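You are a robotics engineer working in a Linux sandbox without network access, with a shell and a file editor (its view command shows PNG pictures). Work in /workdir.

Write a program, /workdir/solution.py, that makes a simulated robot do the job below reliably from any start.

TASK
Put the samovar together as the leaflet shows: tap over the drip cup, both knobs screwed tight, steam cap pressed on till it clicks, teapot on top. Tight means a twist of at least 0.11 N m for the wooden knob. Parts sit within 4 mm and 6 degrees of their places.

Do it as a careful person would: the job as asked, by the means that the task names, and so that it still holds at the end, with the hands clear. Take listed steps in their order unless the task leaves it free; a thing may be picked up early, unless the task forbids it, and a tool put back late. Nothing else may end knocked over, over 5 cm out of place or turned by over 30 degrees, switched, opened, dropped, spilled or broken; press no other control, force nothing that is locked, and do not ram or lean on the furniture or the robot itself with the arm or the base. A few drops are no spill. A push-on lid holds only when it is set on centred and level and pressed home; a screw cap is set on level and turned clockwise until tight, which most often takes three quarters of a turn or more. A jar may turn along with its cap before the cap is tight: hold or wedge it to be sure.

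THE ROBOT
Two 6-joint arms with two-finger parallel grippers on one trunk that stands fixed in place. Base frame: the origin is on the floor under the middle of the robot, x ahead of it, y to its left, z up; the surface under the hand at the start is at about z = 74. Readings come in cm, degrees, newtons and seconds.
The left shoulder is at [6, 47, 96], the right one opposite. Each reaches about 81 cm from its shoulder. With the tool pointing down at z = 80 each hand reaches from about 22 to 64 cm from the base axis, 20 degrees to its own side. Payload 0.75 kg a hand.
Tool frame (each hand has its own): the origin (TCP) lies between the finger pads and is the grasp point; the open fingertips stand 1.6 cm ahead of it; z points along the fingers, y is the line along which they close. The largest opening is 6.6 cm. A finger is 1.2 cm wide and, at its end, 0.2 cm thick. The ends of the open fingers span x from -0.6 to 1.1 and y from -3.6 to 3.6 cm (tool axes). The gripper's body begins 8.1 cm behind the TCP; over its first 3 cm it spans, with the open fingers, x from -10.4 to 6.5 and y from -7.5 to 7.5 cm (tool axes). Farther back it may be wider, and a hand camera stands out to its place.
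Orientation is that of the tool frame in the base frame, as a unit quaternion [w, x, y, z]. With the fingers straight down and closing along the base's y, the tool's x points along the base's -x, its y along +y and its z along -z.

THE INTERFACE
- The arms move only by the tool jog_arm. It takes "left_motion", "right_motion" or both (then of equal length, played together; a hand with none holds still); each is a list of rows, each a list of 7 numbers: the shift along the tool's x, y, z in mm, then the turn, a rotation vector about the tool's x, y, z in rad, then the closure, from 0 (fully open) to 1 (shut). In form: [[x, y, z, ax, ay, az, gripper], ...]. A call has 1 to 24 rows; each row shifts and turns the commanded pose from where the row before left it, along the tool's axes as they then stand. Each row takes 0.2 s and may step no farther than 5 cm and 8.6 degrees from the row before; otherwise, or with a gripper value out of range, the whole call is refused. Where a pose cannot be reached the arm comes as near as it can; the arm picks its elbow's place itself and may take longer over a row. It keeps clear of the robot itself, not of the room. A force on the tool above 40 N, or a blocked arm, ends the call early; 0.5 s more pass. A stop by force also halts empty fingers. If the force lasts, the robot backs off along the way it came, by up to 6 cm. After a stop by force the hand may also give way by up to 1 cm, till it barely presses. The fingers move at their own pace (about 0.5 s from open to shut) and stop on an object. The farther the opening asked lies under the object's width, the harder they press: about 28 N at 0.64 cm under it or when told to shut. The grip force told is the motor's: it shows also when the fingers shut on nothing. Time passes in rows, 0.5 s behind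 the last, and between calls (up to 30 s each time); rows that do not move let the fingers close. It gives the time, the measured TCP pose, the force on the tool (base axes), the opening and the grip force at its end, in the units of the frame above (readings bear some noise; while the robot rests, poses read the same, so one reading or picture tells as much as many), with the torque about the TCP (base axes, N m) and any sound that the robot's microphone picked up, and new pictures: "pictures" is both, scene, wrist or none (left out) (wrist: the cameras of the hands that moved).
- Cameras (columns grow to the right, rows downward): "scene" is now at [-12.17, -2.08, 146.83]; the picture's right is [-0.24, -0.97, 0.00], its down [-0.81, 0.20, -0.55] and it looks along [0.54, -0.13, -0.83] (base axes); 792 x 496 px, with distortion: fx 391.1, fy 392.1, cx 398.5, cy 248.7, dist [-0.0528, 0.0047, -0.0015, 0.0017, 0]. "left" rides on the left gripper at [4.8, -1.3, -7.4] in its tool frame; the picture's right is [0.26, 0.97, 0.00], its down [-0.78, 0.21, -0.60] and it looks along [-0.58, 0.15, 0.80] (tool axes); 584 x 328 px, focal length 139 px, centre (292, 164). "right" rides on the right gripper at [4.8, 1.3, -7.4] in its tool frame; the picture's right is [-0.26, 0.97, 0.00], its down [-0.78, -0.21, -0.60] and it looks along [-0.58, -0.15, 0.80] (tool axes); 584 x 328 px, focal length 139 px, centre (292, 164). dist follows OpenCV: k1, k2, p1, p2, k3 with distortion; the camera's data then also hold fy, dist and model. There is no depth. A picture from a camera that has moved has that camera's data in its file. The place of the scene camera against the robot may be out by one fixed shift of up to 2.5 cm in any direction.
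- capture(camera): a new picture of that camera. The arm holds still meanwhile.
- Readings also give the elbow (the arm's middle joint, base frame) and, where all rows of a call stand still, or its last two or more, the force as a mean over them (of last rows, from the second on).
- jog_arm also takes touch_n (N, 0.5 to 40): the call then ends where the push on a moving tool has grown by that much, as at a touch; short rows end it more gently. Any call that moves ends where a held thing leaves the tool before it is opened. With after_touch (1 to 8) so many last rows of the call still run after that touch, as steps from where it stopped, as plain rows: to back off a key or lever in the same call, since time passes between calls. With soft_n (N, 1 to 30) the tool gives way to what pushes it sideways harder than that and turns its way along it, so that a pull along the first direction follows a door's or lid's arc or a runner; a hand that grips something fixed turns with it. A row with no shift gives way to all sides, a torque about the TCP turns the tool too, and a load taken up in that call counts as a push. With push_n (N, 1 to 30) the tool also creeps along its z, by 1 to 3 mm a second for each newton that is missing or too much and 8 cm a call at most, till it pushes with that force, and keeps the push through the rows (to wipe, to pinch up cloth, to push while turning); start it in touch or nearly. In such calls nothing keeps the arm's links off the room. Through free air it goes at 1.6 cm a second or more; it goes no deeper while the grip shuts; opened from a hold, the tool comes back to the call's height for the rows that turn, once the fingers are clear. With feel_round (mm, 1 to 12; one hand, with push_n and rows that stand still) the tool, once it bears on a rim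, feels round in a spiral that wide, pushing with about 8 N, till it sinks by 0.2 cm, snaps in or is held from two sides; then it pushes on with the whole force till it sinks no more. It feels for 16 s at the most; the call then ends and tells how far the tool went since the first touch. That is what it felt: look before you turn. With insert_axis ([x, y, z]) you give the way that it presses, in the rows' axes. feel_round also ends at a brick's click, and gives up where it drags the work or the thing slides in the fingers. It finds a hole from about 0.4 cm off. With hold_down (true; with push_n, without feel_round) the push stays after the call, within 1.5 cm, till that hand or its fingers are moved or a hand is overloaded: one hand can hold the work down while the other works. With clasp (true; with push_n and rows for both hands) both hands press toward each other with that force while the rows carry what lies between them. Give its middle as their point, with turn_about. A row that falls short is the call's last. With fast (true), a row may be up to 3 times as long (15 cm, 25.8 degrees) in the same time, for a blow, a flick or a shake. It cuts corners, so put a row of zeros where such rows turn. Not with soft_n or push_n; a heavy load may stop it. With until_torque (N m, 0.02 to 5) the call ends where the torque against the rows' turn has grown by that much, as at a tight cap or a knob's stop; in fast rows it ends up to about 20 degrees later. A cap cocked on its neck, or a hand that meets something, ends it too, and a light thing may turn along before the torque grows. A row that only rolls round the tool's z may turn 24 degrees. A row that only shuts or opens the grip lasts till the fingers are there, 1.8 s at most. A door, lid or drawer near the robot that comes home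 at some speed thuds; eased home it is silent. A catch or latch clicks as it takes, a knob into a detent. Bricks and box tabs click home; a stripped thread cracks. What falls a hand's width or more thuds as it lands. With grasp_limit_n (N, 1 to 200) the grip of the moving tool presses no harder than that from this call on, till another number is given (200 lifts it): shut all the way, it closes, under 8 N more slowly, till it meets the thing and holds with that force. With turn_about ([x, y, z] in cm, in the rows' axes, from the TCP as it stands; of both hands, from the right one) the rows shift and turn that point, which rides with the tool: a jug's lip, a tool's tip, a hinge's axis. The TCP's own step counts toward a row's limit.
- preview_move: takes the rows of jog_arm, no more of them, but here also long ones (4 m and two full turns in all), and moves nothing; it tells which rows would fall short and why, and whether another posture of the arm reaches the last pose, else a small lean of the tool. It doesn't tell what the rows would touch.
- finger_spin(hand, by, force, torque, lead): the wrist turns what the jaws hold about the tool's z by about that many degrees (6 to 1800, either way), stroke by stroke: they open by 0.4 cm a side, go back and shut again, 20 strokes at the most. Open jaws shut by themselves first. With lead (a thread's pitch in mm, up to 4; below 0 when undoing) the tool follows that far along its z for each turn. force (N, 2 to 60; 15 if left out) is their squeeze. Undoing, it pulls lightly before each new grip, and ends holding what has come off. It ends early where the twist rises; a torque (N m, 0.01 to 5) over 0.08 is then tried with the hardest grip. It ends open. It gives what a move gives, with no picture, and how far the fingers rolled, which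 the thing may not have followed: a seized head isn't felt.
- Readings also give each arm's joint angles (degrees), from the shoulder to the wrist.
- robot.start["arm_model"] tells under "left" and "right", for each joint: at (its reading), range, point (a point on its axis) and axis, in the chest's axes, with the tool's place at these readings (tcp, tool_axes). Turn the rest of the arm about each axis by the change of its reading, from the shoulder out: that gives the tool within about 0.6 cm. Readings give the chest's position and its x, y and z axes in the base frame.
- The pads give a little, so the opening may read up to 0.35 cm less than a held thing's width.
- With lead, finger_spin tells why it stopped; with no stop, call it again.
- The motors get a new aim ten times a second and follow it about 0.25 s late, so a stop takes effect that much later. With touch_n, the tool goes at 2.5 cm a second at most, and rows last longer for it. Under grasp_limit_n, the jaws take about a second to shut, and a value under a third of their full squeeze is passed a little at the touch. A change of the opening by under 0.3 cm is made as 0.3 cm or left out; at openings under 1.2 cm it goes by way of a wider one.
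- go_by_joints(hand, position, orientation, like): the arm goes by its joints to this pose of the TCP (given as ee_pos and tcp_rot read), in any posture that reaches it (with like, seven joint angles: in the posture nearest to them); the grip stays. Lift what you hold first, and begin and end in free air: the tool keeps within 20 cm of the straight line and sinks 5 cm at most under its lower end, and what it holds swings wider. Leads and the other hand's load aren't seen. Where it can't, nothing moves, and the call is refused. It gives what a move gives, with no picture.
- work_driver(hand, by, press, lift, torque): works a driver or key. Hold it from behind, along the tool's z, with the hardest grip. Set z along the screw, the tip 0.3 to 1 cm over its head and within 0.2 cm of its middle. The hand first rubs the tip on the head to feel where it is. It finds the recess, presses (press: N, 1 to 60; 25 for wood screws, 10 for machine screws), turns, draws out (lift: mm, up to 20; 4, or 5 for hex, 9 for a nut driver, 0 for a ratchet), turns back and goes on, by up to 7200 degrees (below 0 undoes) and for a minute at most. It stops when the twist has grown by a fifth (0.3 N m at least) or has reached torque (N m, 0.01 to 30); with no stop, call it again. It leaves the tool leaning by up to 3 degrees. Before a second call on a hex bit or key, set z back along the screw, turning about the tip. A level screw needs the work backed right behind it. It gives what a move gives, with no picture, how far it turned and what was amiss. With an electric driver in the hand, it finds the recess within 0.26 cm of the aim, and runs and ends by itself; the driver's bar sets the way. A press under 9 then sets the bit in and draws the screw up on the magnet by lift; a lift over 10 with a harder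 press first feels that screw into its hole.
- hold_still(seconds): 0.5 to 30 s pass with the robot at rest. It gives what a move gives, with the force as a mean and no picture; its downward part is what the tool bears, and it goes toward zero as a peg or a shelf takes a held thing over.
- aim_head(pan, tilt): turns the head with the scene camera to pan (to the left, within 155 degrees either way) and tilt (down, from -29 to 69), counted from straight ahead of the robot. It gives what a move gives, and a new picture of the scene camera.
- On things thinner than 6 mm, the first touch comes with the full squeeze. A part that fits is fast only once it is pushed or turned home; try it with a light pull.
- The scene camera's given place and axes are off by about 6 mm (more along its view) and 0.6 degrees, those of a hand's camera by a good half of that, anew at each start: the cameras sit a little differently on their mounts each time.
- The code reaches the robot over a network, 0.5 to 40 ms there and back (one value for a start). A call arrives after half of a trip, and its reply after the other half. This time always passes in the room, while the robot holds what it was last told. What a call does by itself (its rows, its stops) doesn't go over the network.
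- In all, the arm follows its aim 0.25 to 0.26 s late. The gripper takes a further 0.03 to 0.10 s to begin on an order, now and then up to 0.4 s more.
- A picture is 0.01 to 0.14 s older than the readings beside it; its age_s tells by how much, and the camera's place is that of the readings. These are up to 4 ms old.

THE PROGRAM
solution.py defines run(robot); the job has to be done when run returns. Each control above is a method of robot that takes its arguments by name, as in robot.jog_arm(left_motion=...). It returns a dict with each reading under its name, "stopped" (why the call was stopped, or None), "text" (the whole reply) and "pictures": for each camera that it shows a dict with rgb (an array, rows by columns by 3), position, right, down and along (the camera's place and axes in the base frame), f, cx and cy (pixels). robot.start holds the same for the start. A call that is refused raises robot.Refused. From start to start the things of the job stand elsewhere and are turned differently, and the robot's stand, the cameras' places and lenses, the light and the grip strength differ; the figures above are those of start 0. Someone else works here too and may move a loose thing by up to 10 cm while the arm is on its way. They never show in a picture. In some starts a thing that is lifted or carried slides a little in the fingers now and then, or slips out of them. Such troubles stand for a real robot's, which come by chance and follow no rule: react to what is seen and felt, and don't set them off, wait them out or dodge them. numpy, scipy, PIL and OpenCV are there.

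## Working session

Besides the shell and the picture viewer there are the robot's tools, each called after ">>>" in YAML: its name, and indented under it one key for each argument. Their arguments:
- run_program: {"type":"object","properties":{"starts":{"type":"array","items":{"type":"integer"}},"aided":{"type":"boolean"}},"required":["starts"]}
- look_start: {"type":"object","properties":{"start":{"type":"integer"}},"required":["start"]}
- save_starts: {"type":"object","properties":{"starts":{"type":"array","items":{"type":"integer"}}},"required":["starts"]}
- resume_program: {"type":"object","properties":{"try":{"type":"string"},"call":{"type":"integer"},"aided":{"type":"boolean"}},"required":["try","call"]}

Start 0 reads:
time: 0.0
left_ee_pos: [27.5, 8.74, 106.51]
left_tcp_rot: [-0.004, 0.002, 1.0, 0.007]
left_contact_force: [1.0, 0.4, -0.6]
left_wrist_torque: [0.01, 0.04, 0.03]
left_width: 6.6
left_grasp_force: 0.0
left_joint angles: [60.6, 16.9, 0.0, 66.4, 0.1, 97.7, 60.4]
left_elbow: [13.11, 34.39, 123.0]
right_ee_pos: [31.31, -16.29, 108.48]
right_tcp_rot: [-0.004, -0.002, 1.0, -0.007]
right_contact_force: [-0.6, -0.1, 0.1]
right_wrist_torque: [-0.02, 0.04, 0.0]
right_width: 6.6
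right_grasp_force: 0.0
right_joint angles: [50.5, 8.6, 0.0, 74.4, -0.1, 98.0, 50.3]
right_elbow: [12.6, -38.99, 124.8]
chest position: [0.0, 0.0, 96.01]
chest axes: [[1.0, -0.0002, 0.0], [0.0002, 1.0, 0.0], [0.0, 0.0, 1.0]]
head pan, tilt: [-13.7, 56.4]
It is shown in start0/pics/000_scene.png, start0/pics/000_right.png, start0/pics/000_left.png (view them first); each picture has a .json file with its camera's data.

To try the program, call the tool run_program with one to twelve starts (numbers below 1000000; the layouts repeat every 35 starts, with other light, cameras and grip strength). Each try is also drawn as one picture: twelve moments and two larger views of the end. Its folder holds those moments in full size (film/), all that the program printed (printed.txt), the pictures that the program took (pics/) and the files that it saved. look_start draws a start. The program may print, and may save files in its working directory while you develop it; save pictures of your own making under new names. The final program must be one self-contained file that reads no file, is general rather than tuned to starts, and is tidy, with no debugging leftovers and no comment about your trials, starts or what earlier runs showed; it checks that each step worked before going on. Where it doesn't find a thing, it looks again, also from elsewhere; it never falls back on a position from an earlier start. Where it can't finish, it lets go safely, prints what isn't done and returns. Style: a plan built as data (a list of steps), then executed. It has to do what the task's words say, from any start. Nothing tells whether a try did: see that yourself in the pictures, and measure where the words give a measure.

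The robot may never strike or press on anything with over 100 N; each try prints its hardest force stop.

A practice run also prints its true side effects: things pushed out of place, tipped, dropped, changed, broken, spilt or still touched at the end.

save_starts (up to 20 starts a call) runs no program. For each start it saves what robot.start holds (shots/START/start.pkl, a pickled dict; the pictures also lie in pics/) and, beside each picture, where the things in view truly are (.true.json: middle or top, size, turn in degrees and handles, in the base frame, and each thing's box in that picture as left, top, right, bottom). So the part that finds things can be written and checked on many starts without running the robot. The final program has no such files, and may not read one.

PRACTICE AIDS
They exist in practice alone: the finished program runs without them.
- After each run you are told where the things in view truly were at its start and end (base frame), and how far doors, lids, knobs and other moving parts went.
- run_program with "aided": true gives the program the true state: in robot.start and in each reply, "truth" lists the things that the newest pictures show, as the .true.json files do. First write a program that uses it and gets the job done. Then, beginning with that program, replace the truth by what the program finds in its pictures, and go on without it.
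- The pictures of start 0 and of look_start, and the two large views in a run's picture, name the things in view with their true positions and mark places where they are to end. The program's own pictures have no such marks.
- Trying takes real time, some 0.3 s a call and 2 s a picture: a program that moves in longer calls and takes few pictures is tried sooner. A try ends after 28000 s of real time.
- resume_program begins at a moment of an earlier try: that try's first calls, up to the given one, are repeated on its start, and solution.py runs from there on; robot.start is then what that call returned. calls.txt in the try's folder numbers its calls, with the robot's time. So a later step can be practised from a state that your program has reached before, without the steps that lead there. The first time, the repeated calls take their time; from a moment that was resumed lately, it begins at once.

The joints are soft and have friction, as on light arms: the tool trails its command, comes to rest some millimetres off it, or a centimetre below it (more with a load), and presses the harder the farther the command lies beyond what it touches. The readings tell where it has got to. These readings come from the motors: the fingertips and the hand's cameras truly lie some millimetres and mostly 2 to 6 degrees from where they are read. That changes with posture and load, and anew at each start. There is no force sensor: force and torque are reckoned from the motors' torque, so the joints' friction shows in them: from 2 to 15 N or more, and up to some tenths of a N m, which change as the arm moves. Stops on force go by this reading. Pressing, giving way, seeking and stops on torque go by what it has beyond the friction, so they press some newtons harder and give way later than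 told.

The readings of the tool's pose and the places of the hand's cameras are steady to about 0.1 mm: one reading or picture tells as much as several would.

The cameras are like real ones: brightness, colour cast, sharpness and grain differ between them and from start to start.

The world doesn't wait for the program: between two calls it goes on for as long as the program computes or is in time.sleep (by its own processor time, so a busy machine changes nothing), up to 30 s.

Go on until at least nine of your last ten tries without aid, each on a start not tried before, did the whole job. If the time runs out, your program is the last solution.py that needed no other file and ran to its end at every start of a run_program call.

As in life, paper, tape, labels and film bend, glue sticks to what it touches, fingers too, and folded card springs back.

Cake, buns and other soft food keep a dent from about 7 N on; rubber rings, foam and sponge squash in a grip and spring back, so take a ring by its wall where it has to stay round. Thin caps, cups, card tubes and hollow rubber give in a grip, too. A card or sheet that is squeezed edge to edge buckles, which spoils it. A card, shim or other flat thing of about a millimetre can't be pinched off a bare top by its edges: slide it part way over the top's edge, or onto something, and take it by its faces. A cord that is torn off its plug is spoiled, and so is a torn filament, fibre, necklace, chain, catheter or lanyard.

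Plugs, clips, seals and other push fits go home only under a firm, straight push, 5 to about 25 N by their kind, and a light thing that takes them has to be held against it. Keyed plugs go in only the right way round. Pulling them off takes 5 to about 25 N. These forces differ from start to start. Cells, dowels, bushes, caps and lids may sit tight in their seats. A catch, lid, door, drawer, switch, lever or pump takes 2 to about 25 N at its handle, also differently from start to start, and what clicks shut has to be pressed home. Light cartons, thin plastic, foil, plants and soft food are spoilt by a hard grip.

```bash
cd /workdir; ls -laR . | head -50; cat start0/pics/*.json; nproc; free -g; python3 -c "import cv2, scipy, numpy; print(cv2.__version__, scipy.__version__, numpy.__version__)"
```

```text
.:
total 16
drwxr-xr-x  4 agent agent 4096 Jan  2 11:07 .
drwxr-xr-x 22 root  root  4096 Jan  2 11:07 ..
drwxr-xr-x  2 agent agent 4096 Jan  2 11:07 pics
drwxr-xr-x  3 agent agent 4096 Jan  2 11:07 start0

./pics:
total 8
drwxr-xr-x 2 agent agent 4096 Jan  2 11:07 .
drwxr-xr-x 4 agent agent 4096 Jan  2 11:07 ..

./start0:
total 12
drwxr-xr-x 3 agent agent 4096 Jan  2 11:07 .
drwxr-xr-x 4 agent agent 4096 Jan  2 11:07 ..
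drwxr-xr-x 2 agent agent 4096 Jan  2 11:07 pics

./start0/pics:
total 1152
drwxr-xr-x 2 agent agent   4096 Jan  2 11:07 .
drwxr-xr-x 3 agent agent   4096 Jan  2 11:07 ..
-rw-r--r-- 1 agent agent    195 Jan  1  1970 000_left.json
-rw-r--r-- 1 agent agent 304825 Jan  1  1970 000_left.png
-rw-r--r-- 1 agent agent    199 Jan  1  1970 000_right.json
-rw-r--r-- 1 agent agent 322360 Jan  1  1970 000_right.png
-rw-r--r-- 1 agent agent    275 Jan  1  1970 000_scene.json
-rw-r--r-- 1 agent agent 525352 Jan  1  1970 000_scene.png
{"position": [22.75, 7.36, 113.85], "right": [-0.2523, 0.9675, 0.0159], "down": [0.7815, 0.1941, 0.5929], "along": [0.5706, 0.1621, -0.8052], "f": 139.1, "cx": 292.0, "cy": 164.0, "age_s": 0.035}{"position": [26.53, -14.78, 115.98], "right": [0.2531, 0.9673, -0.0157], "down": [0.7815, -0.1948, 0.5926], "along": [0.5702, -0.1622, -0.8053], "f": 139.1, "cx": 292.0, "cy": 164.0, "age_s": 0.045}{"position": [-12.17, -2.08, 146.83], "right": [-0.237, -0.9715, 0.0], "down": [-0.8088, 0.1973, -0.554], "along": [0.5382, -0.1313, -0.8325], "f": 391.1, "cx": 398.5, "cy": 248.7, "fy": 392.1, "dist": [-0.0528, 0.0047, -0.0015, 0.0017, 0], "model": "radial", "age_s": 0.042}2
               total        used        free      shared  buff/cache   available
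Mem:               3           0           3           0           0           3
Swap:              0           0           0
4.12.0 1.16.1 2.3.5
```

View /workdir/start0/pics/000_scene.png

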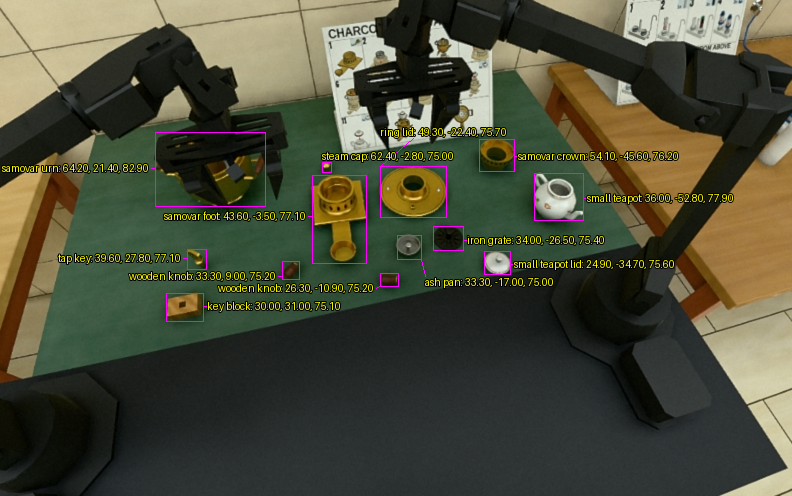

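View /workdir/start0/pics/000_right.png

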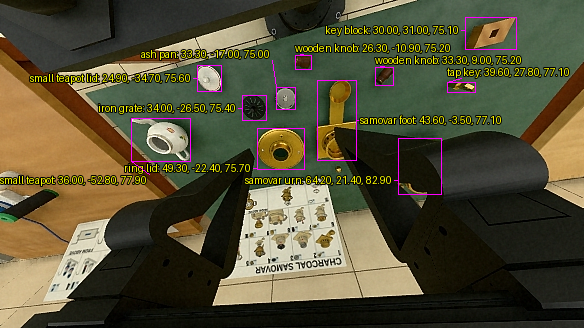

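View /workdir/start0/pics/000_left.png

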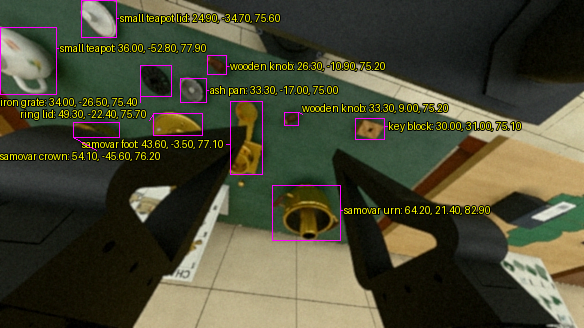

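>>> save_starts:
  starts: [0,1,2,3,4,5,6,7,8,9,10,11,12,13,14,15,16,17,18,19]

```text
shots/0: start.pkl, pics/000_scene.true.json, pics/000_right.true.json, pics/000_left.true.json
shots/1: start.pkl, pics/000_scene.true.json, pics/000_right.true.json, pics/000_left.true.json
shots/2: start.pkl, pics/000_scene.true.json, pics/000_right.true.json, pics/000_left.true.json
shots/3: start.pkl, pics/000_scene.true.json, pics/000_right.true.json, pics/000_left.true.json
shots/4: start.pkl, pics/000_scene.true.json, pics/000_right.true.json, pics/000_left.true.json
shots/5: start.pkl, pics/000_scene.true.json, pics/000_right.true.json, pics/000_left.true.json
shots/6: start.pkl, pics/000_scene.true.json, pics/000_right.true.json, pics/000_left.true.json
shots/7: start.pkl, pics/000_scene.true.json, pics/000_right.true.json, pics/000_left.true.json
shots/8: start.pkl, pics/000_scene.true.json, pics/000_right.true.json, pics/000_left.true.json
shots/9: start.pkl, pics/000_scene.true.json, pics/000_right.true.json, pics/000_left.true.json
shots/10: start.pkl, pics/000_scene.true.json, pics/000_right.true.json, pics/000_left.true.json
shots/11: start.pkl, pics/000_scene.true.json, pics/000_right.true.json, pics/000_left.true.json
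shots/12: start.pkl, pics/000_scene.true.json, pics/000_right.true.json, pics/000_left.true.json
shots/13: start.pkl, pics/000_scene.true.json, pics/000_right.true.json, pics/000_left.true.json
shots/14: start.pkl, pics/000_scene.true.json, pics/000_right.true.json, pics/000_left.true.json
shots/15: start.pkl, pics/000_scene.true.json, pics/000_right.true.json, pics/000_left.true.json
shots/16: start.pkl, pics/000_scene.true.json, pics/000_right.true.json, pics/000_left.true.json
shots/17: start.pkl, pics/000_scene.true.json, pics/000_right.true.json, pics/000_left.true.json
shots/18: start.pkl, pics/000_scene.true.json, pics/000_right.true.json, pics/000_left.true.json
shots/19: start.pkl, pics/000_scene.true.json, pics/000_right.true.json, pics/000_left.true.json
```

>>> look_start:
  start: 1

```text
time: 0.0
left_ee_pos: [36.21, 20.64, 104.5]
left_tcp_rot: [-0.007, 0.002, 1.0, 0.004]
left_contact_force: [0.6, -0.4, 0.2]
left_wrist_torque: [0.03, 0.01, 0.0]
left_width: 6.6
left_grasp_force: 0.2
left_joint angles: [41.0, 8.8, 0.0, 81.8, 0.2, 90.5, 40.8]
left_elbow: [13.9, 40.09, 124.7]
right_ee_pos: [33.03, -12.16, 104.22]
right_tcp_rot: [-0.005, -0.002, 1.0, -0.006]
right_contact_force: [-0.6, 0.0, 0.2]
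right_wrist_torque: [-0.03, -0.01, -0.01]
right_width: 6.6
right_grasp_force: 0.1
right_joint angles: [52.1, 17.0, 0.0, 70.7, 0.1, 93.3, 51.9]
right_elbow: [14.92, -35.6, 122.99]
chest position: [0.01, 0.01, 96.0]
chest axes: [[1.0, -0.0002, 0.0], [0.0002, 1.0, 0.0], [0.0, 0.0, 1.0]]
head pan, tilt: [-4.7, 44.2]
pictures: runs/002_start1/pics/000_scene.png, runs/002_start1/pics/000_right.png, runs/002_start1/pics/000_left.png
```

>>> save_starts:
  starts: [20,21,22,23,24,25,26,27,28,29,30,31,32,33,34]

```text
shots/20: start.pkl, pics/000_scene.true.json, pics/000_right.true.json, pics/000_left.true.json
shots/21: start.pkl, pics/000_scene.true.json, pics/000_right.true.json, pics/000_left.true.json
shots/22: start.pkl, pics/000_scene.true.json, pics/000_right.true.json, pics/000_left.true.json
shots/23: start.pkl, pics/000_scene.true.json, pics/000_right.true.json, pics/000_left.true.json
shots/24: start.pkl, pics/000_scene.true.json, pics/000_right.true.json, pics/000_left.true.json
shots/25: start.pkl, pics/000_scene.true.json, pics/000_right.true.json, pics/000_left.true.json
shots/26: start.pkl, pics/000_scene.true.json, pics/000_right.true.json, pics/000_left.true.json
shots/27: start.pkl, pics/000_scene.true.json, pics/000_right.true.json, pics/000_left.true.json
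shots/28: start.pkl, pics/000_scene.true.json, pics/000_right.true.json, pics/000_left.true.json
shots/29: start.pkl, pics/000_scene.true.json, pics/000_right.true.json, pics/000_left.true.json
shots/30: start.pkl, pics/000_scene.true.json, pics/000_right.true.json, pics/000_left.true.json
shots/31: start.pkl, pics/000_scene.true.json, pics/000_right.true.json, pics/000_left.true.json
shots/32: start.pkl, pics/000_scene.true.json, pics/000_right.true.json, pics/000_left.true.json
shots/33: start.pkl, pics/000_scene.true.json, pics/000_right.true.json, pics/000_left.true.json
shots/34: start.pkl, pics/000_scene.true.json, pics/000_right.true.json, pics/000_left.true.json
```

```bash
cd /workdir; cat shots/0/pics/000_scene.true.json; echo; python3 -c "
import pickle
s=pickle.load(open('shots/0/start.pkl','rb'))
for k,v in s.items():
    if k=='pictures':
        for c,p in v.items():
            print(c,{a:(b if a!='rgb' else b.shape) for a,b in p.items()})
    else: print(k,':',v)
"
```

```text
{"time_s": 0.0, "things": [{"name": "samovar foot", "centre": [43.6, -3.5, 77.1], "size": [12.0, 23.8, 6.2], "yaw": -94.0, "tilt": 0, "foot_top_z": [74.0, 80.2], "box": [312, 175, 366, 263]}, {"name": "ash pan", "centre": [33.3, -17.0, 75.0], "size": [5.2, 5.2, 2.0], "yaw": 45.0, "tilt": 0, "foot_top_z": [74.0, 76.0], "box": [397, 235, 421, 259]}, {"name": "iron grate", "centre": [34.0, -26.5, 75.4], "size": [6.7, 6.7, 2.8], "yaw": -90.0, "tilt": 0, "foot_top_z": [74.0, 76.8], "box": [433, 226, 463, 250]}, {"name": "samovar urn", "centre": [64.2, 21.4, 82.9], "size": [25.0, 23.8, 17.8], "yaw": 72.0, "tilt": 0, "foot_top_z": [74.0, 91.8], "box": [155, 132, 265, 206]}, {"name": "ring lid", "centre": [49.3, -22.4, 75.7], "size": [16.2, 16.2, 3.4], "yaw": -106.0, "tilt": 0, "foot_top_z":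 [74.0, 77.4], "box": [380, 166, 446, 217]}, {"name": "samovar crown", "centre": [54.1, -45.6, 76.2], "size": [8.6, 8.4, 4.5], "yaw": -54.0, "tilt": 0, "foot_top_z": [74.0, 78.5], "box": [479, 139, 514, 171]}, {"name": "small teapot", "centre": [36.0, -52.8, 77.9], "size": [15.4, 8.8, 7.9], "yaw": -168.0, "tilt": 0, "foot_top_z": [74.0, 81.9], "box": [534, 173, 583, 220]}, {"name": "small teapot lid", "centre": [24.9, -34.7, 75.6], "size": [5.6, 5.6, 3.3], "yaw": 122.0, "tilt": 0, "foot_top_z": [74.0, 77.3], "box": [484, 251, 510, 274]}, {"name": "tap key", "centre": [39.6, 27.8, 77.1], "size": [3.2, 1.8, 6.3], "yaw": 54.0, "tilt": 0, "foot_top_z": [74.0, 80.3], "box": [187, 249, 206, 269]}, {"name": "wooden knob", "centre": [33.3, 9.0, 75.2], "size": [2.5, 2.5, 3.6], "yaw": 133.0, "tilt": 92, "foot_top_z": [73.9, 76.6], "box": [282, 261, 299, 279]}, {"name": "wooden knob", "centre": [26.3, -10.9, 75.2], "size": [2.5, 2.5, 3.6], "yaw": 72.0, "tilt": 92, "foot_top_z": [73.9, 76.6], "box": [380, 273, 398, 286]}, {"name": "steam cap", "centre": [62.4, -2.8, 75.0], "size": [1.9, 1.9, 2.1], "yaw": 96.0, "tilt": 0, "foot_top_z": [74.0, 76.1], "box": [322, 162, 331, 172]}, {"name": "key block", "centre": [30.0, 31.0, 75.1], "size": [6.0, 4.0, 2.2], "yaw": -90.0, "tilt": 0, "foot_top_z": [74.0, 76.2], "box": [166, 293, 203, 321]}]}
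stopped : None
text : time: 0.0
left_ee_pos: [27.5, 8.74, 106.51]
left_tcp_rot: [-0.004, 0.002, 1.0, 0.007]
left_contact_force: [1.0, 0.4, -0.6]
left_wrist_torque: [0.01, 0.04, 0.03]
left_width: 6.6
left_grasp_force: 0.0
left_joint angles: [60.6, 16.9, 0.0, 66.4, 0.1, 97.7, 60.4]
left_elbow: [13.11, 34.39, 123.0]
right_ee_pos: [31.31, -16.29, 108.48]
right_tcp_rot: [-0.004, -0.002, 1.0, -0.007]
right_contact_force: [-0.6, -0.1, 0.1]
right_wrist_torque: [-0.02, 0.04, 0.0]
right_width: 6.6
right_grasp_force: 0.0
right_joint angles: [50.5, 8.6, 0.0, 74.4, -0.1, 98.0, 50.3]
right_elbow: [12.6, -38.99, 124.8]
chest position: [0.0, 0.0, 96.01]
chest axes: [[1.0, -0.0002, 0.0], [0.0002, 1.0, 0.0], [0.0, 0.0, 1.0]]
head pan, tilt: [-13.7, 56.4]
time : 0.0
left_ee_pos : [27.5, 8.74, 106.51]
left_tcp_rot : [-0.004, 0.002, 1.0, 0.007]
left_contact_force : [1.0, 0.4, -0.6]
left_wrist_torque : [0.01, 0.04, 0.03]
left_width : 6.6
left_grasp_force : 0.0
left_joint angles : [60.6, 16.9, 0.0, 66.4, 0.1, 97.7, 60.4]
left_elbow : [13.11, 34.39, 123.0]
right_ee_pos : [31.31, -16.29, 108.48]
right_tcp_rot : [-0.004, -0.002, 1.0, -0.007]
right_contact_force : [-0.6, -0.1, 0.1]
right_wrist_torque : [-0.02, 0.04, 0.0]
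right_width : 6.6
right_grasp_force : 0.0
right_joint angles : [50.5, 8.6, 0.0, 74.4, -0.1, 98.0, 50.3]
right_elbow : [12.6, -38.99, 124.8]
chest position : [0.0, 0.0, 96.01]
chest axes : [[1.0, -0.0002, 0.0], [0.0002, 1.0, 0.0], [0.0, 0.0, 1.0]]
head pan, tilt : [-13.7, 56.4]
scene {'position': array([-12.17,  -2.08, 146.83]), 'right': array([-0.237 , -0.9715,  0.    ]), 'down': array([-0.8088,  0.1973, -0.554 ]), 'along': array([ 0.5382, -0.1313, -0.8325]), 'f': 391.1, 'cx': 398.5, 'cy': 248.7, 'fy': 392.1, 'dist': array([-0.0528,  0.0047, -0.0015,  0.0017,  0.    ]), 'model': 'radial', 'age_s': 0.042, 'rgb': (496, 792, 3)}
right {'position': array([ 26.53, -14.78, 115.98]), 'right': array([ 0.2531,  0.9673, -0.0157]), 'down': array([ 0.7815, -0.1948,  0.5926]), 'along': array([ 0.5702, -0.1622, -0.8053]), 'f': 139.1, 'cx': 292.0, 'cy': 164.0, 'age_s': 0.045, 'rgb': (328, 584, 3)}
left {'position': array([ 22.75,   7.36, 113.85]), 'right': array([-0.2523,  0.9675,  0.0159]), 'down': array([0.7815, 0.1941, 0.5929]), 'along': array([ 0.5706,  0.1621, -0.8052]), 'f': 139.1, 'cx': 292.0, 'cy': 164.0, 'age_s': 0.035, 'rgb': (328, 584, 3)}
arm_model : {'left': {'at': [60.63, 16.88, 0.0, 66.41, 0.06, 97.68, 60.41], 'range': [[-175.0, 175.0], [-104.0, 70.0], [0.0, 0.0], [2.0, 178.0], [-175.0, 175.0], [-105.0, 126.0], [-175.0, 175.0]], 'point': [[6.0, 47.0, -4.81], [6.0, 47.0, 0.0], [6.0, 47.0, 0.0], [13.07, 34.44, 26.98], [22.81, 17.13, 29.32], [27.68, 8.48, 30.48], [27.58, 8.63, 20.01]], 'axis': [[0.0, 0.0, -1.0], [0.8715, 0.4905, 0.0], [0.0, 0.0, 0.0], [0.8715, 0.4905, 0.0], [-0.4871, 0.8655, -0.1168], [0.8715, 0.4903, -0.001], [0.0092, -0.0143, 0.9999]], 'slides': [False, False, False, False, False, False, False], 'tcp': [27.5, 8.76, 10.51], 'tool_axes': [[-1.0, 0.0032, 0.0085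], [0.0033, 0.9999, 0.0143], [-0.0084, 0.0143, -0.9999]]}, 'right': {'at': [50.53, 8.56, 0.0, 74.43, -0.08, 97.97, 50.28], 'range': [[-175.0, 175.0], [-104.0, 70.0], [0.0, 0.0], [2.0, 178.0], [-175.0, 175.0], [-105.0, 126.0], [-175.0, 175.0]], 'point': [[6.0, -47.0, -4.8], [6.0, -47.0, 0.0], [6.0, -47.0, 0.0], [12.58, -39.01, 28.78], [25.2, -23.68, 31.22], [31.51, -16.02, 32.44], [31.41, -16.17, 21.96]], 'axis': [[0.0, 0.0, 1.0], [-0.772, 0.6357, 0.0], [0.0, 0.0, 0.0], [-0.772, 0.6357, 0.0], [0.6309, 0.7662, 0.122], [-0.7719, 0.6358, -0.0014], [-0.0096, -0.0139, -0.9999]], 'slides': [False, False, False, False, False, False, False], 'tcp': [31.33, -16.3, 12.47], 'tool_axes': [[-1.0, -0.0034, 0.0088], [-0.0035, 0.9999, -0.0139], [-0.0088, -0.0139, -0.9999]]}}
```

View /workdir/runs/002_start1/pics/000_scene.png

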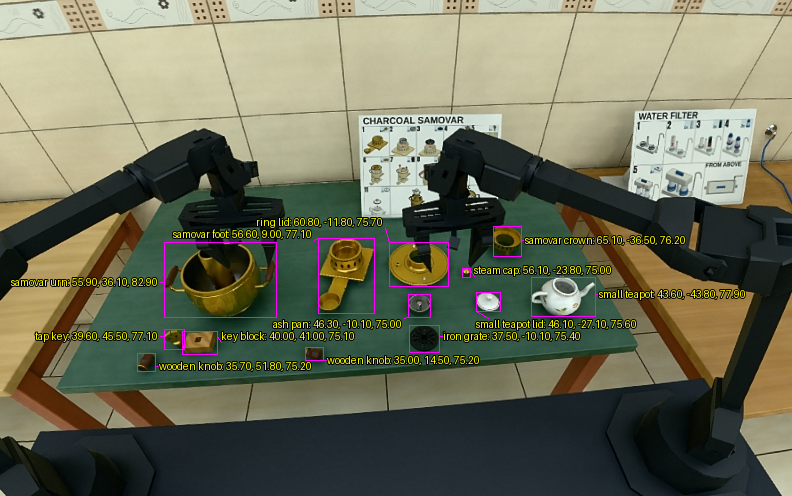

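```bash
cd /workdir; cat > tab.py <<'E'
import json,pickle,numpy as np
names=None
rows={}
for s in range(35):
    th={}
    for c in ['scene','left','right']:
        t=json.load(open(f'shots/{s}/pics/000_{c}.true.json'))['things']
        for x in t:
            th[(x['name'],tuple(x['centre']))]=x
    for (n,c),x in th.items():
        rows.setdefault(n,[]).append((s,x))
for n,l in rows.items():
    print('==',n,len(l))
    print('  '+' | '.join(f"{s}:{x['centre'][0]:.0f},{x['centre'][1]:.0f},y{x['yaw']:.0f}"+(f",t{x['tilt']}" if x['tilt'] else '') for s,x in l))
    print('   sizes',set(tuple(x['size']) for s,x in l), 'z', set(tuple(x['foot_top_z']) for s,x in l))
E
python3 tab.py
```

```text
== samovar foot 35
  0:44,-4,y-94 | 1:57,9,y-105 | 2:50,-3,y-88 | 3:47,-2,y-112 | 4:58,12,y-77 | 5:46,1,y-85 | 6:49,4,y-103 | 7:41,2,y-82 | 8:64,14,y123 | 9:58,12,y-89 | 10:47,6,y-96 | 11:43,-4,y-90 | 12:46,2,y-92 | 13:53,1,y-90 | 14:38,11,y-90 | 15:57,-6,y96 | 16:45,5,y-91 | 17:49,4,y-82 | 18:44,-3,y-86 | 19:53,12,y-85 | 20:54,-2,y-93 | 21:43,13,y-98 | 22:46,0,y-76 | 23:49,-10,y-91 | 24:60,19,y63 | 25:43,6,y-90 | 26:42,9,y-95 | 27:49,11,y-89 | 28:54,6,y-121 | 29:52,2,y91 | 30:49,2,y-99 | 31:71,16,y85 | 32:45,-4,y12 | 33:56,5,y99 | 34:41,10,y-95
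   sizes {(12.0, 23.8, 6.2)} z {(74.0, 80.2)}
== ash pan 35
  0:33,-17,y45 | 1:46,-10,y-101 | 2:33,-12,y178 | 3:40,-18,y-112 | 4:36,1,y161 | 5:26,-23,y78 | 6:39,-9,y88 | 7:62,3,y79 | 8:39,-34,y58 | 9:40,-27,y-159 | 10:26,-6,y49 | 11:61,1,y-16 | 12:35,-14,y84 | 13:37,-18,y-28 | 14:30,-3,y-68 | 15:33,-36,y-160 | 16:30,-12,y64 | 17:41,-9,y-88 | 18:37,-16,y-86 | 19:36,3,y-70 | 20:36,-24,y-116 | 21:64,16,y35 | 22:28,-7,y31 | 23:30,-34,y-94 | 24:31,26,y-165 | 25:30,20,y-15 | 26:26,-5,y6 | 27:30,12,y132 | 28:39,-20,y-144 | 29:23,6,y-118 | 30:36,-32,y86 | 31:50,14,y149 | 32:28,-18,y-145 | 33:37,8,y-58 | 34:27,-9,y-89
   sizes {(5.2, 5.2, 2.0)} z {(74.0, 76.0)}
== iron grate 35
  0:34,-26,y-90 | 1:38,-10,y163 | 2:37,-24,y-104 | 3:37,-27,y103 | 4:28,-16,y-56 | 5:37,-24,y-71 | 6:41,-18,y-151 | 7:36,-19,y154 | 8:43,4,y151 | 9:40,-14,y-15 | 10:36,-12,y115 | 11:36,-18,y61 | 12:34,-28,y-99 | 13:45,-19,y-88 | 14:32,-14,y68 | 15:35,-25,y172 | 16:33,-24,y-79 | 17:33,-17,y85 | 18:34,-25,y-96 | 19:40,-7,y-92 | 20:45,-23,y-76 | 21:34,-9,y110 | 22:25,-22,y-60 | 23:39,-26,y151 | 24:22,-12,y-88 | 25:35,-12,y104 | 26:35,-14,y2 | 27:37,-10,y8 | 28:30,-14,y-95 | 29:32,-4,y104 | 30:38,-20,y-110 | 31:32,-6,y81 | 32:36,-30,y-125 | 33:43,-19,y173 | 34:34,-19,y-115
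   sizes {(6.7, 6.7, 2.8)} z {(74.0, 76.8)}
== samovar urn 35
  0:64,21,y72 | 1:56,36,y89 | 2:50,20,y-12 | 3:60,28,y-149 | 4:54,39,y-173 | 5:69,27,y148 | 6:59,33,y123 | 7:51,27,y-176 | 8:69,45,y-163 | 9:59,36,y104 | 10:54,34,y-76 | 11:55,30,y114 | 12:63,28,y143 | 13:69,28,y158 | 14:61,36,y148 | 15:45,16,y-90 | 16:55,34,y-122 | 17:55,35,y87 | 18:59,23,y-76 | 19:58,38,y158 | 20:66,24,y-180 | 21:54,38,y3 | 22:60,24,y2 | 23:59,21,y110 | 24:57,46,y168 | 25:61,29,y-74 | 26:53,34,y-93 | 27:53,38,y0 | 28:52,37,y77 | 29:60,28,y156 | 30:57,30,y154 | 31:50,42,y-176 | 32:55,29,y-162 | 33:67,42,y-143 | 34:61,41,y-97
   sizes {(25.0, 23.8, 17.8)} z {(74.0, 91.8)}
== ring lid 35
  0:49,-22,y-106 | 1:61,-12,y-173 | 2:51,-21,y-88 | 3:54,-26,y95 | 4:52,-7,y99 | 5:56,-19,y-99 | 6:60,-18,y-103 | 7:52,-17,y-104 | 8:68,-12,y94 | 9:60,-12,y-167 | 10:52,-14,y-91 | 11:52,-25,y12 | 12:50,-16,y-99 | 13:62,-18,y-43 | 14:49,-8,y-83 | 15:50,-29,y-90 | 16:51,-12,y-96 | 17:56,-18,y118 | 18:53,-24,y58 | 19:58,-9,y-180 | 20:60,-22,y-93 | 21:52,-7,y-95 | 22:53,-23,y-122 | 23:56,-34,y-95 | 24:47,-14,y178 | 25:52,-14,y-92 | 26:54,-9,y-96 | 27:52,-8,y12 | 28:54,-16,y-179 | 29:37,-21,y-93 | 30:54,-22,y-96 | 31:51,-5,y-90 | 32:57,-32,y-21 | 33:62,-15,y-94 | 34:55,-10,y-109
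   sizes {(16.2, 16.2, 3.4)} z {(74.0, 77.4)}
== samovar crown 35
  0:54,-46,y-54 | 1:65,-36,y-162 | 2:55,-39,y-33 | 3:53,-44,y-100 | 4:52,-24,y113 | 5:52,-40,y-47 | 6:62,-37,y-98 | 7:51,-36,y-123 | 8:62,-38,y4 | 9:57,-30,y-125 | 10:55,-31,y55 | 11:52,-42,y-165 | 12:53,-38,y-84 | 13:65,-47,y157 | 14:48,-25,y157 | 15:53,-56,y34 | 16:58,-37,y130 | 17:54,-43,y-68 | 18:57,-49,y19 | 19:62,-28,y67 | 20:58,-49,y92 | 21:57,-33,y-118 | 22:57,-45,y-150 | 23:62,-51,y-50 | 24:50,-36,y-145 | 25:55,-31,y-119 | 26:50,-28,y165 | 27:60,-34,y42 | 28:51,-32,y167 | 29:53,-35,y-109 | 30:55,-42,y65 | 31:56,-21,y-71 | 32:60,-52,y-70 | 33:59,-31,y-179 | 34:55,-28,y120
   sizes {(8.6, 8.4, 4.5)} z {(74.0, 78.5)}
== small teapot 35
  0:36,-53,y-168 | 1:44,-44,y-88 | 2:33,-42,y-105 | 3:38,-47,y-74 | 4:35,-32,y117 | 5:36,-42,y-131 | 6:47,-47,y-55 | 7:36,-42,y112 | 8:49,-39,y-90 | 9:37,-36,y179 | 10:33,-37,y156 | 11:38,-53,y-65 | 12:32,-46,y-49 | 13:50,-40,y-76 | 14:28,-36,y-48 | 15:37,-46,y0 | 16:37,-41,y-22 | 17:38,-48,y-104 | 18:36,-46,y-137 | 19:44,-28,y-46 | 20:46,-42,y105 | 21:38,-33,y-172 | 22:41,-45,y78 | 23:37,-50,y-179 | 24:34,-36,y-70 | 25:38,-34,y112 | 26:36,-38,y-77 | 27:40,-34,y-33 | 28:39,-36,y81 | 29:38,-48,y75 | 30:31,-47,y-88 | 31:32,-17,y-171 | 32:44,-54,y-106 | 33:44,-37,y177 | 34:40,-41,y-70
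   sizes {(15.4, 8.8, 7.9)} z {(74.0, 81.9)}
== small teapot lid 35
  0:25,-35,y122 | 1:46,-27,y-70 | 2:25,-24,y157 | 3:27,-16,y125 | 4:48,-44,y104 | 5:28,-4,y-112 | 6:38,-30,y24 | 7:30,-28,y5 | 8:44,-12,y16 | 9:37,-3,y154 | 10:30,-22,y-82 | 11:35,-37,y-37 | 12:26,-31,y-103 | 13:38,-30,y-97 | 14:21,-4,y18 | 15:39,-58,y171 | 16:45,-26,y-139 | 17:37,-28,y87 | 18:25,-26,y157 | 19:30,-26,y-104 | 20:36,-9,y-177 | 21:34,-22,y-91 | 22:27,-33,y-16 | 23:40,-36,y-12 | 24:31,-12,y-8 | 25:26,-28,y117 | 26:36,-25,y4 | 27:31,-20,y87 | 28:26,-29,y62 | 29:22,-18,y-102 | 30:29,-10,y58 | 31:32,3,y82 | 32:32,-45,y-101 | 33:62,-44,y-156 | 34:24,-23,y-92
   sizes {(5.6, 5.6, 3.3)} z {(74.0, 77.3)}
== tap key 35
  0:40,28,y54 | 1:40,46,y-66 | 2:30,23,y121 | 3:36,12,y-43 | 4:33,48,y40 | 5:39,15,y-49 | 6:31,5,y154 | 7:42,46,y-52 | 8:50,50,y-4 | 9:34,32,y-30 | 10:33,49,y-77 | 11:30,43,y80 | 12:24,41,y-166 | 13:49,44,y40 | 14:35,52,y-88 | 15:36,36,y127 | 16:32,18,y83 | 17:40,33,y73 | 18:22,12,y-61 | 19:35,30,y48 | 20:54,44,y-131 | 21:30,36,y35 | 22:32,24,y-5 | 23:37,39,y146 | 24:27,35,y16 | 25:26,30,y-127 | 26:29,50,y-158 | 27:32,56,y-10 | 28:34,39,y-8 | 29:31,34,y82 | 30:36,20,y-89 | 31:43,58,y8 | 32:32,10,y-109 | 33:46,44,y147 | 34:30,49,y-125
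   sizes {(3.2, 1.8, 6.3)} z {(74.0, 80.3)}
== wooden knob 70
  0:33,9,y133,t92 | 0:26,-11,y72,t92 | 1:35,14,y-108,t92 | 1:36,52,y-8,t92 | 2:22,-6,y-169,t92 | 2:30,10,y43,t92 | 3:34,22,y122,t92 | 3:29,19,y63,t92 | 4:31,22,y-166,t92 | 4:28,15,y-142,t92 | 5:32,13,y-119,t92 | 5:26,-12,y-147,t92 | 6:33,0,y20,t92 | 6:35,25,y-35,t92 | 7:28,27,y52,t92 | 7:34,-11,y12,t92 | 8:33,-13,y-60,t92 | 8:42,28,y92,t92 | 9:41,20,y20,t92 | 9:38,54,y77,t92 | 10:31,22,y-174,t92 | 10:27,9,y-147,t92 | 11:31,16,y-51,t92 | 11:26,-10,y145,t92 | 12:27,12,y-160,t92 | 12:42,35,y56,t92 | 13:43,14,y-56,t92 | 13:36,7,y-133,t92 | 14:56,12,y180,t92 | 14:31,32,y-166,t92 | 15:35,-14,y162,t92 | 15:29,9,y24,t92 | 16:27,13,y16,t92 | 16:25,-3,y-80,t92 | 17:32,9,y-126,t92 | 17:29,-9,y-120,t92 | 18:39,33,y100,t92 | 18:27,-15,y94,t92 | 19:32,-15,y168,t92 | 19:38,37,y-75,t92 | 20:41,-15,y-10,t92 | 20:36,14,y40,t92 | 21:36,30,y-80,t92 | 21:25,11,y-34,t92 | 22:36,16,y-140,t92 | 22:30,8,y-115,t92 | 23:34,18,y160,t92 | 23:39,11,y5,t92 | 24:38,15,y84,t92 | 24:22,54,y175,t92 | 25:28,-6,y109,t92 | 25:39,35,y57,t92 | 26:44,52,y149,t92 | 26:24,6,y37,t92 | 27:29,50,y-92,t92 | 27:36,22,y138,t92 | 28:37,-3,y17,t92 | 28:32,14,y62,t92 | 29:30,23,y-165,t92 | 29:32,8,y-140,t92 | 30:29,22,y-95,t92 | 30:31,1,y108,t92 | 31:26,22,y-176,t92 | 31:31,13,y161,t92 | 32:57,-3,y65,t92 | 32:67,-15,y-85,t92 | 33:37,26,y-79,t92 | 33:55,18,y-151,t92 | 34:25,0,y-92,t92 | 34:64,8,y-57,t92
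   sizes {(2.5, 2.5, 3.6)} z {(73.9, 76.6)}
== steam cap 35
  0:62,-3,y96 | 1:56,-24,y-2 | 2:24,-14,y35 | 3:30,-5,y-16 | 4:41,19,y122 | 5:26,24,y178 | 6:32,-14,y-27 | 7:30,21,y130 | 8:40,-4,y54 | 9:30,-10,y27 | 10:27,-14,y129 | 11:52,7,y15 | 12:33,12,y-70 | 13:33,-10,y-51 | 14:33,21,y-91 | 15:39,-8,y-31 | 16:38,-11,y-104 | 17:51,-32,y111 | 18:32,-33,y-116 | 19:45,-15,y-37 | 20:42,12,y-104 | 21:25,-12,y-161 | 22:39,-15,y42 | 23:34,4,y-47 | 24:33,3,y-158 | 25:56,-3,y19 | 26:26,14,y35 | 27:43,-22,y116 | 28:28,-41,y180 | 29:29,-33,y-15 | 30:39,-13,y33 | 31:45,23,y94 | 32:59,-14,y-40 | 33:46,20,y-44 | 34:35,20,y1
   sizes {(1.9, 1.9, 2.1)} z {(74.0, 76.1)}
== key block 34
  0:30,31,y-90 | 1:40,41,y-90 | 2:30,31,y-90 | 3:30,31,y-90 | 4:30,41,y-90 | 5:30,36,y-90 | 6:35,36,y-90 | 7:30,36,y-90 | 8:40,41,y-90 | 9:35,41,y-90 | 10:30,41,y-90 | 11:30,31,y-90 | 12:30,36,y-90 | 13:40,36,y-90 | 14:25,46,y-90 | 15:30,26,y-90 | 16:30,41,y-90 | 17:35,36,y-90 | 18:30,31,y-90 | 20:40,36,y-90 | 21:30,46,y-90 | 22:30,36,y-90 | 23:35,26,y-90 | 24:25,46,y-90 | 25:30,41,y-90 | 26:30,41,y-90 | 27:35,46,y-90 | 28:30,36,y-90 | 29:25,36,y-90 | 30:30,36,y-90 | 31:30,51,y-90 | 32:35,26,y-90 | 33:40,41,y-90 | 34:30,41,y-90
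   sizes {(6.0, 4.0, 2.2)} z {(74.0, 76.2)}
== leaflet 8
  5:78,-22,y-90 | 7:78,-29,y-99 | 10:74,-17,y-91 | 12:78,-18,y-97 | 14:72,-18,y-82 | 15:76,-44,y-74 | 24:73,-18,y-96 | 31:75,-15,y-90
   sizes {(42.0, 19.3, 26.5)} z {(74.0, 100.5)}
```

```bash
cd /workdir; cat > solution.py <<'E'
import numpy as np
from scipy.spatial.transform import Rotation as Rot
def qR(q): return Rot.from_quat([q[1],q[2],q[3],q[0]]).as_matrix()
def Rq(R):
    q=Rot.from_matrix(R).as_quat(); return [q[3],q[0],q[1],q[2]]
DOWN=np.diag([-1.,1,-1])
def run(robot):
    st=robot.start
    cmd={h:(np.array(st[h+'_ee_pos']),qR(st[h+'_tcp_rot'])) for h in ('left','right')}
    def go(h,p,R,g=0,**kw):
        p0,R0=cmd[h]; p=np.array(p,float)
        rv=Rot.from_matrix(R0.T@R).as_rotvec()
        n=int(max(np.linalg.norm(p-p0)/4,np.degrees(np.linalg.norm(rv))/8))+1
        rows=[];Rc=R0
        for i in range(n):
            rows.append(list(Rc.T@(p-p0)/n*10)+list(rv/n)+[g]); Rc=Rc@Rot.from_rotvec(rv/n).as_matrix()
        r=robot.jog_arm(**{h+'_motion':rows},**kw); cmd[h]=(p,R)
        print('CMD',h,p,np.round(Rq(R),3)); print(r['text']); return r
    go('left',[25,47,105],DOWN)
    go('right',[25,-47,105],DOWN)
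    r=robot.aim_head(pan=-10,tilt=42); print(r['text'])
    # leaflet in start 10 stands at 74,-17
    Ry=lambda a:Rot.from_euler('y',a,degrees=True).as_matrix()
    for y in (-17,):
        go('right',[50,-17,100],Ry(-25)@DOWN,pictures='wrist')
    for y,z in ((-8,97),(-17,97),(-26,97),(-26,88),(-17,88),(-8,88)):
        go('right',[64,y,z],Ry(-45)@DOWN,pictures='wrist')
E
```

```text
(no output)
```

>>> run_program:
  starts: [10]

```text
start 10: the program ran to its end; ended at 15 s after 10 calls; force stops 0; side effects: none; picture: runs/004_start10/film.png
truly, at the start (base frame, cm): samovar foot middle [46.8, 6.3, 77.1], turned -96.0 degrees; ash pan middle [26.1, -5.5, 75.0], turned 49.0 degrees; iron grate middle [35.8, -12.2, 75.4], turned 115.0 degrees; samovar urn middle [53.6, 34.0, 82.9], turned -76.0 degrees; ring lid middle [51.6, -13.8, 75.7], turned -91.0 degrees; samovar crown middle [54.7, -31.4, 76.2], turned 55.0 degrees; small teapot middle [32.6, -37.3, 77.9], turned 156.0 degrees; small teapot lid middle [29.7, -21.5, 75.6], turned -82.0 degrees; tap key middle [32.7, 48.9, 77.1], turned -77.0 degrees; wooden knob middle [30.6, 21.9, 75.2], turned -174.0 degrees; wooden knob middle [26.9, 8.8, 75.2], turned -147.0 degrees; steam cap middle [27.4, -13.5, 75.0], turned 129.0 degrees; key block middle [30.0, 41.0, 75.1], turned -90.0 degrees; leaflet middle [74.5, -17.0, 87.3], turned -91.0 degrees
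truly, at the end (base frame, cm): samovar foot middle [46.8, 6.3, 77.1], turned -96.0 degrees; ash pan middle [26.1, -5.5, 75.0], turned 49.0 degrees; iron grate middle [35.8, -12.2, 75.4], turned 115.0 degrees; samovar urn middle [53.6, 34.0, 82.9], turned -76.0 degrees; ring lid middle [51.6, -13.8, 75.7], turned -91.0 degrees; samovar crown middle [54.7, -31.4, 76.2], turned 55.0 degrees; small teapot middle [32.6, -37.3, 77.9], turned 156.0 degrees; small teapot lid middle [29.7, -21.5, 75.6], turned -82.0 degrees; tap key middle [32.7, 48.9, 77.1], turned -77.0 degrees; wooden knob middle [30.6, 21.9, 75.2], turned -174.0 degrees; wooden knob middle [26.9, 8.8, 75.2], turned -147.0 degrees; steam cap middle [27.4, -13.5, 75.0], turned 129.0 degrees; leaflet middle [74.5, -17.0, 87.3], turned -91.0 degrees; key block middle [30.0, 41.0, 75.1], turned -90.0 degrees
83 0.    0.924 0.   ]
time: 12.7
left_ee_pos: [25.14, 46.88, 104.93]
left_tcp_rot: [0.001, 0.0, 1.0, -0.005]
left_contact_force: [1.7, 0.2, 1.3]
left_wrist_torque: [0.01, -0.05, -0.01]
left_width: 6.6
left_grasp_force: 0.2
left_joint angles: [-0.3, -32.1, 0.0, 121.5, 0.6, 90.6, -0.3]
left_elbow: [-4.89, 46.89, 124.61]
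right_ee_pos: [64.02, -26.18, 88.53]
right_tcp_rot: [0.379, 0.005, 0.925, 0.005]
right_contact_force: [0.4, -0.6, 1.3]
right_wrist_torque: [-0.04, 0.05, -0.08]
right_width: 6.6
right_grasp_force: 0.0
right_joint angles: [25.2, 35.4, 0.0, 82.9, -42.0, 26.1, 58.2]
right_elbow: [26.09, -37.51, 117.02]
right joints allow a turn about the tool's z of: [110.0, -230.0]
chest position: [0.01, -0.0, 96.0]
chest axes: [[1.0, 0.0, 0.0], [0.0, 1.0, 0.0], [0.0, 0.0, 1.0]]
head pan, tilt: [-10.0, 42.1]
CMD right [ 64. -17.  88.] [0.383 0.    0.924 0.   ]
time: 13.8
left_ee_pos: [25.14, 46.88, 104.92]
left_tcp_rot: [0.001, 0.0, 1.0, -0.005]
left_contact_force: [1.8, -0.1, 0.7]
left_wrist_torque: [-0.01, -0.06, 0.04]
left_width: 6.6
left_grasp_force: 0.0
left_joint angles: [-0.3, -32.1, 0.0, 121.5, 0.6, 90.6, -0.3]
left_elbow: [-4.89, 46.89, 124.61]
right_ee_pos: [63.27, -17.18, 88.15]
right_tcp_rot: [0.375, -0.004, 0.927, 0.002]
right_contact_force: [-3.2, -2.9, 0.7]
right_wrist_torque: [0.02, -0.02, 0.07]
right_width: 6.6
right_grasp_force: 0.0
right_joint angles: [34.4, 43.0, 0.0, 69.3, -41.0, 36.2, 60.8]
right_elbow: [26.53, -33.01, 113.88]
right joints allow a turn about the tool's z of: [110.0, -230.0]
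chest position: [0.01, -0.0, 96.0]
chest axes: [[1.0, 0.0, 0.0], [0.0, 1.0, 0.0], [0.0, 0.0, 1.0]]
head pan, tilt: [-10.0, 42.1]
CMD right [64. -8. 88.] [0.383 0.    0.924 0.   ]
time: 15.0
left_ee_pos: [25.14, 46.88, 104.92]
left_tcp_rot: [0.001, 0.0, 1.0, -0.005]
left_contact_force: [1.8, -0.6, 0.2]
left_wrist_torque: [0.03, -0.01, -0.02]
left_width: 6.6
left_grasp_force: 0.0
left_joint angles: [-0.3, -32.1, 0.0, 121.5, 0.6, 90.6, -0.3]
left_elbow: [-4.89, 46.89, 124.61]
right_ee_pos: [63.29, -8.14, 88.13]
right_tcp_rot: [0.375, -0.002, 0.927, 0.001]
right_contact_force: [-4.5, -4.6, 0.2]
right_wrist_torque: [0.0, -0.1, 0.03]
right_width: 6.6
right_grasp_force: 0.1
right_joint angles: [41.8, 57.7, 0.0, 40.9, -36.1, 51.5, 56.9]
right_elbow: [27.3, -27.98, 107.0]
right joints allow a turn about the tool's z of: [110.0, -230.0]
chest position: [0.01, -0.0, 96.0]
chest axes: [[1.0, 0.0, 0.0], [0.0, 1.0, 0.0], [0.0, 0.0, 1.0]]
head pan, tilt: [-10.0, 42.1]
```

```bash
cd /workdir/runs/004_start10; ls . pics film; cat calls.txt; grep -A1 -E "CMD" printed.txt | head -5; grep -E "CMD|right_ee|right_tcp|right_contact|left_ee" printed.txt
```

```text
.:
calls.txt
film
film.png
pics
printed.txt
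solution.py

film:
00_0s.png
01_0s.png
02_5s.png
03_5s.png
04_5s.png
05_5s.png
06_10s.png
07_10s.png
08_10s.png
09_10s.png
10_15s.png
11_15s.png

pics:
000_left.json
000_left.png
000_right.json
000_right.png
000_scene.json
000_scene.png
003_scene.json
003_scene.png
004_right.json
004_right.png
005_right.json
005_right.png
006_right.json
006_right.png
008_right.json
008_right.png
009_right.json
009_right.png
010_right.json
010_right.png
011_right.json
011_right.png
1 1.8 s jog_arm
2 4.1 s jog_arm
3 5.2 s aim_head
4 7.7 s jog_arm
5 9.3 s jog_arm
6 10.5 s jog_arm
7 11.6 s jog_arm
8 12.7 s jog_arm
9 13.8 s jog_arm
10 15.0 s jog_arm
CMD left [ 25.  47. 105.] [0. 0. 1. 0.]
time: 1.8
--
CMD right [ 25. -47. 105.] [0. 0. 1. 0.]
time: 4.1
CMD left [ 25.  47. 105.] [0. 0. 1. 0.]
left_ee_pos: [25.19, 46.84, 104.97]
right_ee_pos: [32.86, -12.57, 99.24]
right_tcp_rot: [-0.006, -0.002, 1.0, -0.006]
right_contact_force: [0.1, 0.8, 0.2]
CMD right [ 25. -47. 105.] [0. 0. 1. 0.]
left_ee_pos: [25.15, 46.83, 104.94]
right_ee_pos: [25.27, -47.09, 104.92]
right_tcp_rot: [0.002, 0.001, 1.0, 0.006]
right_contact_force: [1.0, -0.1, 1.5]
left_ee_pos: [25.15, 46.83, 104.94]
right_ee_pos: [25.22, -47.11, 104.93]
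right_tcp_rot: [0.002, 0.001, 1.0, 0.007]
right_contact_force: [2.2, -0.4, 1.2]
CMD right [ 50. -17. 100.] [0.216 0.    0.976 0.   ]
left_ee_pos: [25.15, 46.86, 104.94]
right_ee_pos: [50.01, -17.35, 100.04]
right_tcp_rot: [0.209, 0.0, 0.978, 0.002]
right_contact_force: [-1.8, -2.2, -0.6]
CMD right [64. -8. 97.] [0.383 0.    0.924 0.   ]
left_ee_pos: [25.15, 46.86, 104.94]
right_ee_pos: [63.58, -7.84, 97.11]
right_tcp_rot: [0.375, -0.002, 0.927, 0.004]
right_contact_force: [-2.1, -2.8, -0.3]
CMD right [ 64. -17.  97.] [0.383 0.    0.924 0.   ]
left_ee_pos: [25.15, 46.86, 104.94]
right_ee_pos: [63.76, -17.16, 95.3]
right_tcp_rot: [0.362, 0.002, 0.932, -0.006]
right_contact_force: [5.0, 3.3, 0.5]
CMD right [ 64. -26.  97.] [0.383 0.    0.924 0.   ]
left_ee_pos: [25.14, 46.88, 104.93]
right_ee_pos: [63.92, -26.24, 95.63]
right_tcp_rot: [0.367, 0.002, 0.93, -0.003]
right_contact_force: [4.8, 2.1, -0.6]
CMD right [ 64. -26.  88.] [0.383 0.    0.924 0.   ]
left_ee_pos: [25.14, 46.88, 104.93]
right_ee_pos: [64.02, -26.18, 88.53]
right_tcp_rot: [0.379, 0.005, 0.925, 0.005]
right_contact_force: [0.4, -0.6, 1.3]
CMD right [ 64. -17.  88.] [0.383 0.    0.924 0.   ]
left_ee_pos: [25.14, 46.88, 104.92]
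right_ee_pos: [63.27, -17.18, 88.15]
right_tcp_rot: [0.375, -0.004, 0.927, 0.002]
right_contact_force: [-3.2, -2.9, 0.7]
CMD right [64. -8. 88.] [0.383 0.    0.924 0.   ]
left_ee_pos: [25.14, 46.88, 104.92]
right_ee_pos: [63.29, -8.14, 88.13]
right_tcp_rot: [0.375, -0.002, 0.927, 0.001]
right_contact_force: [-4.5, -4.6, 0.2]
```

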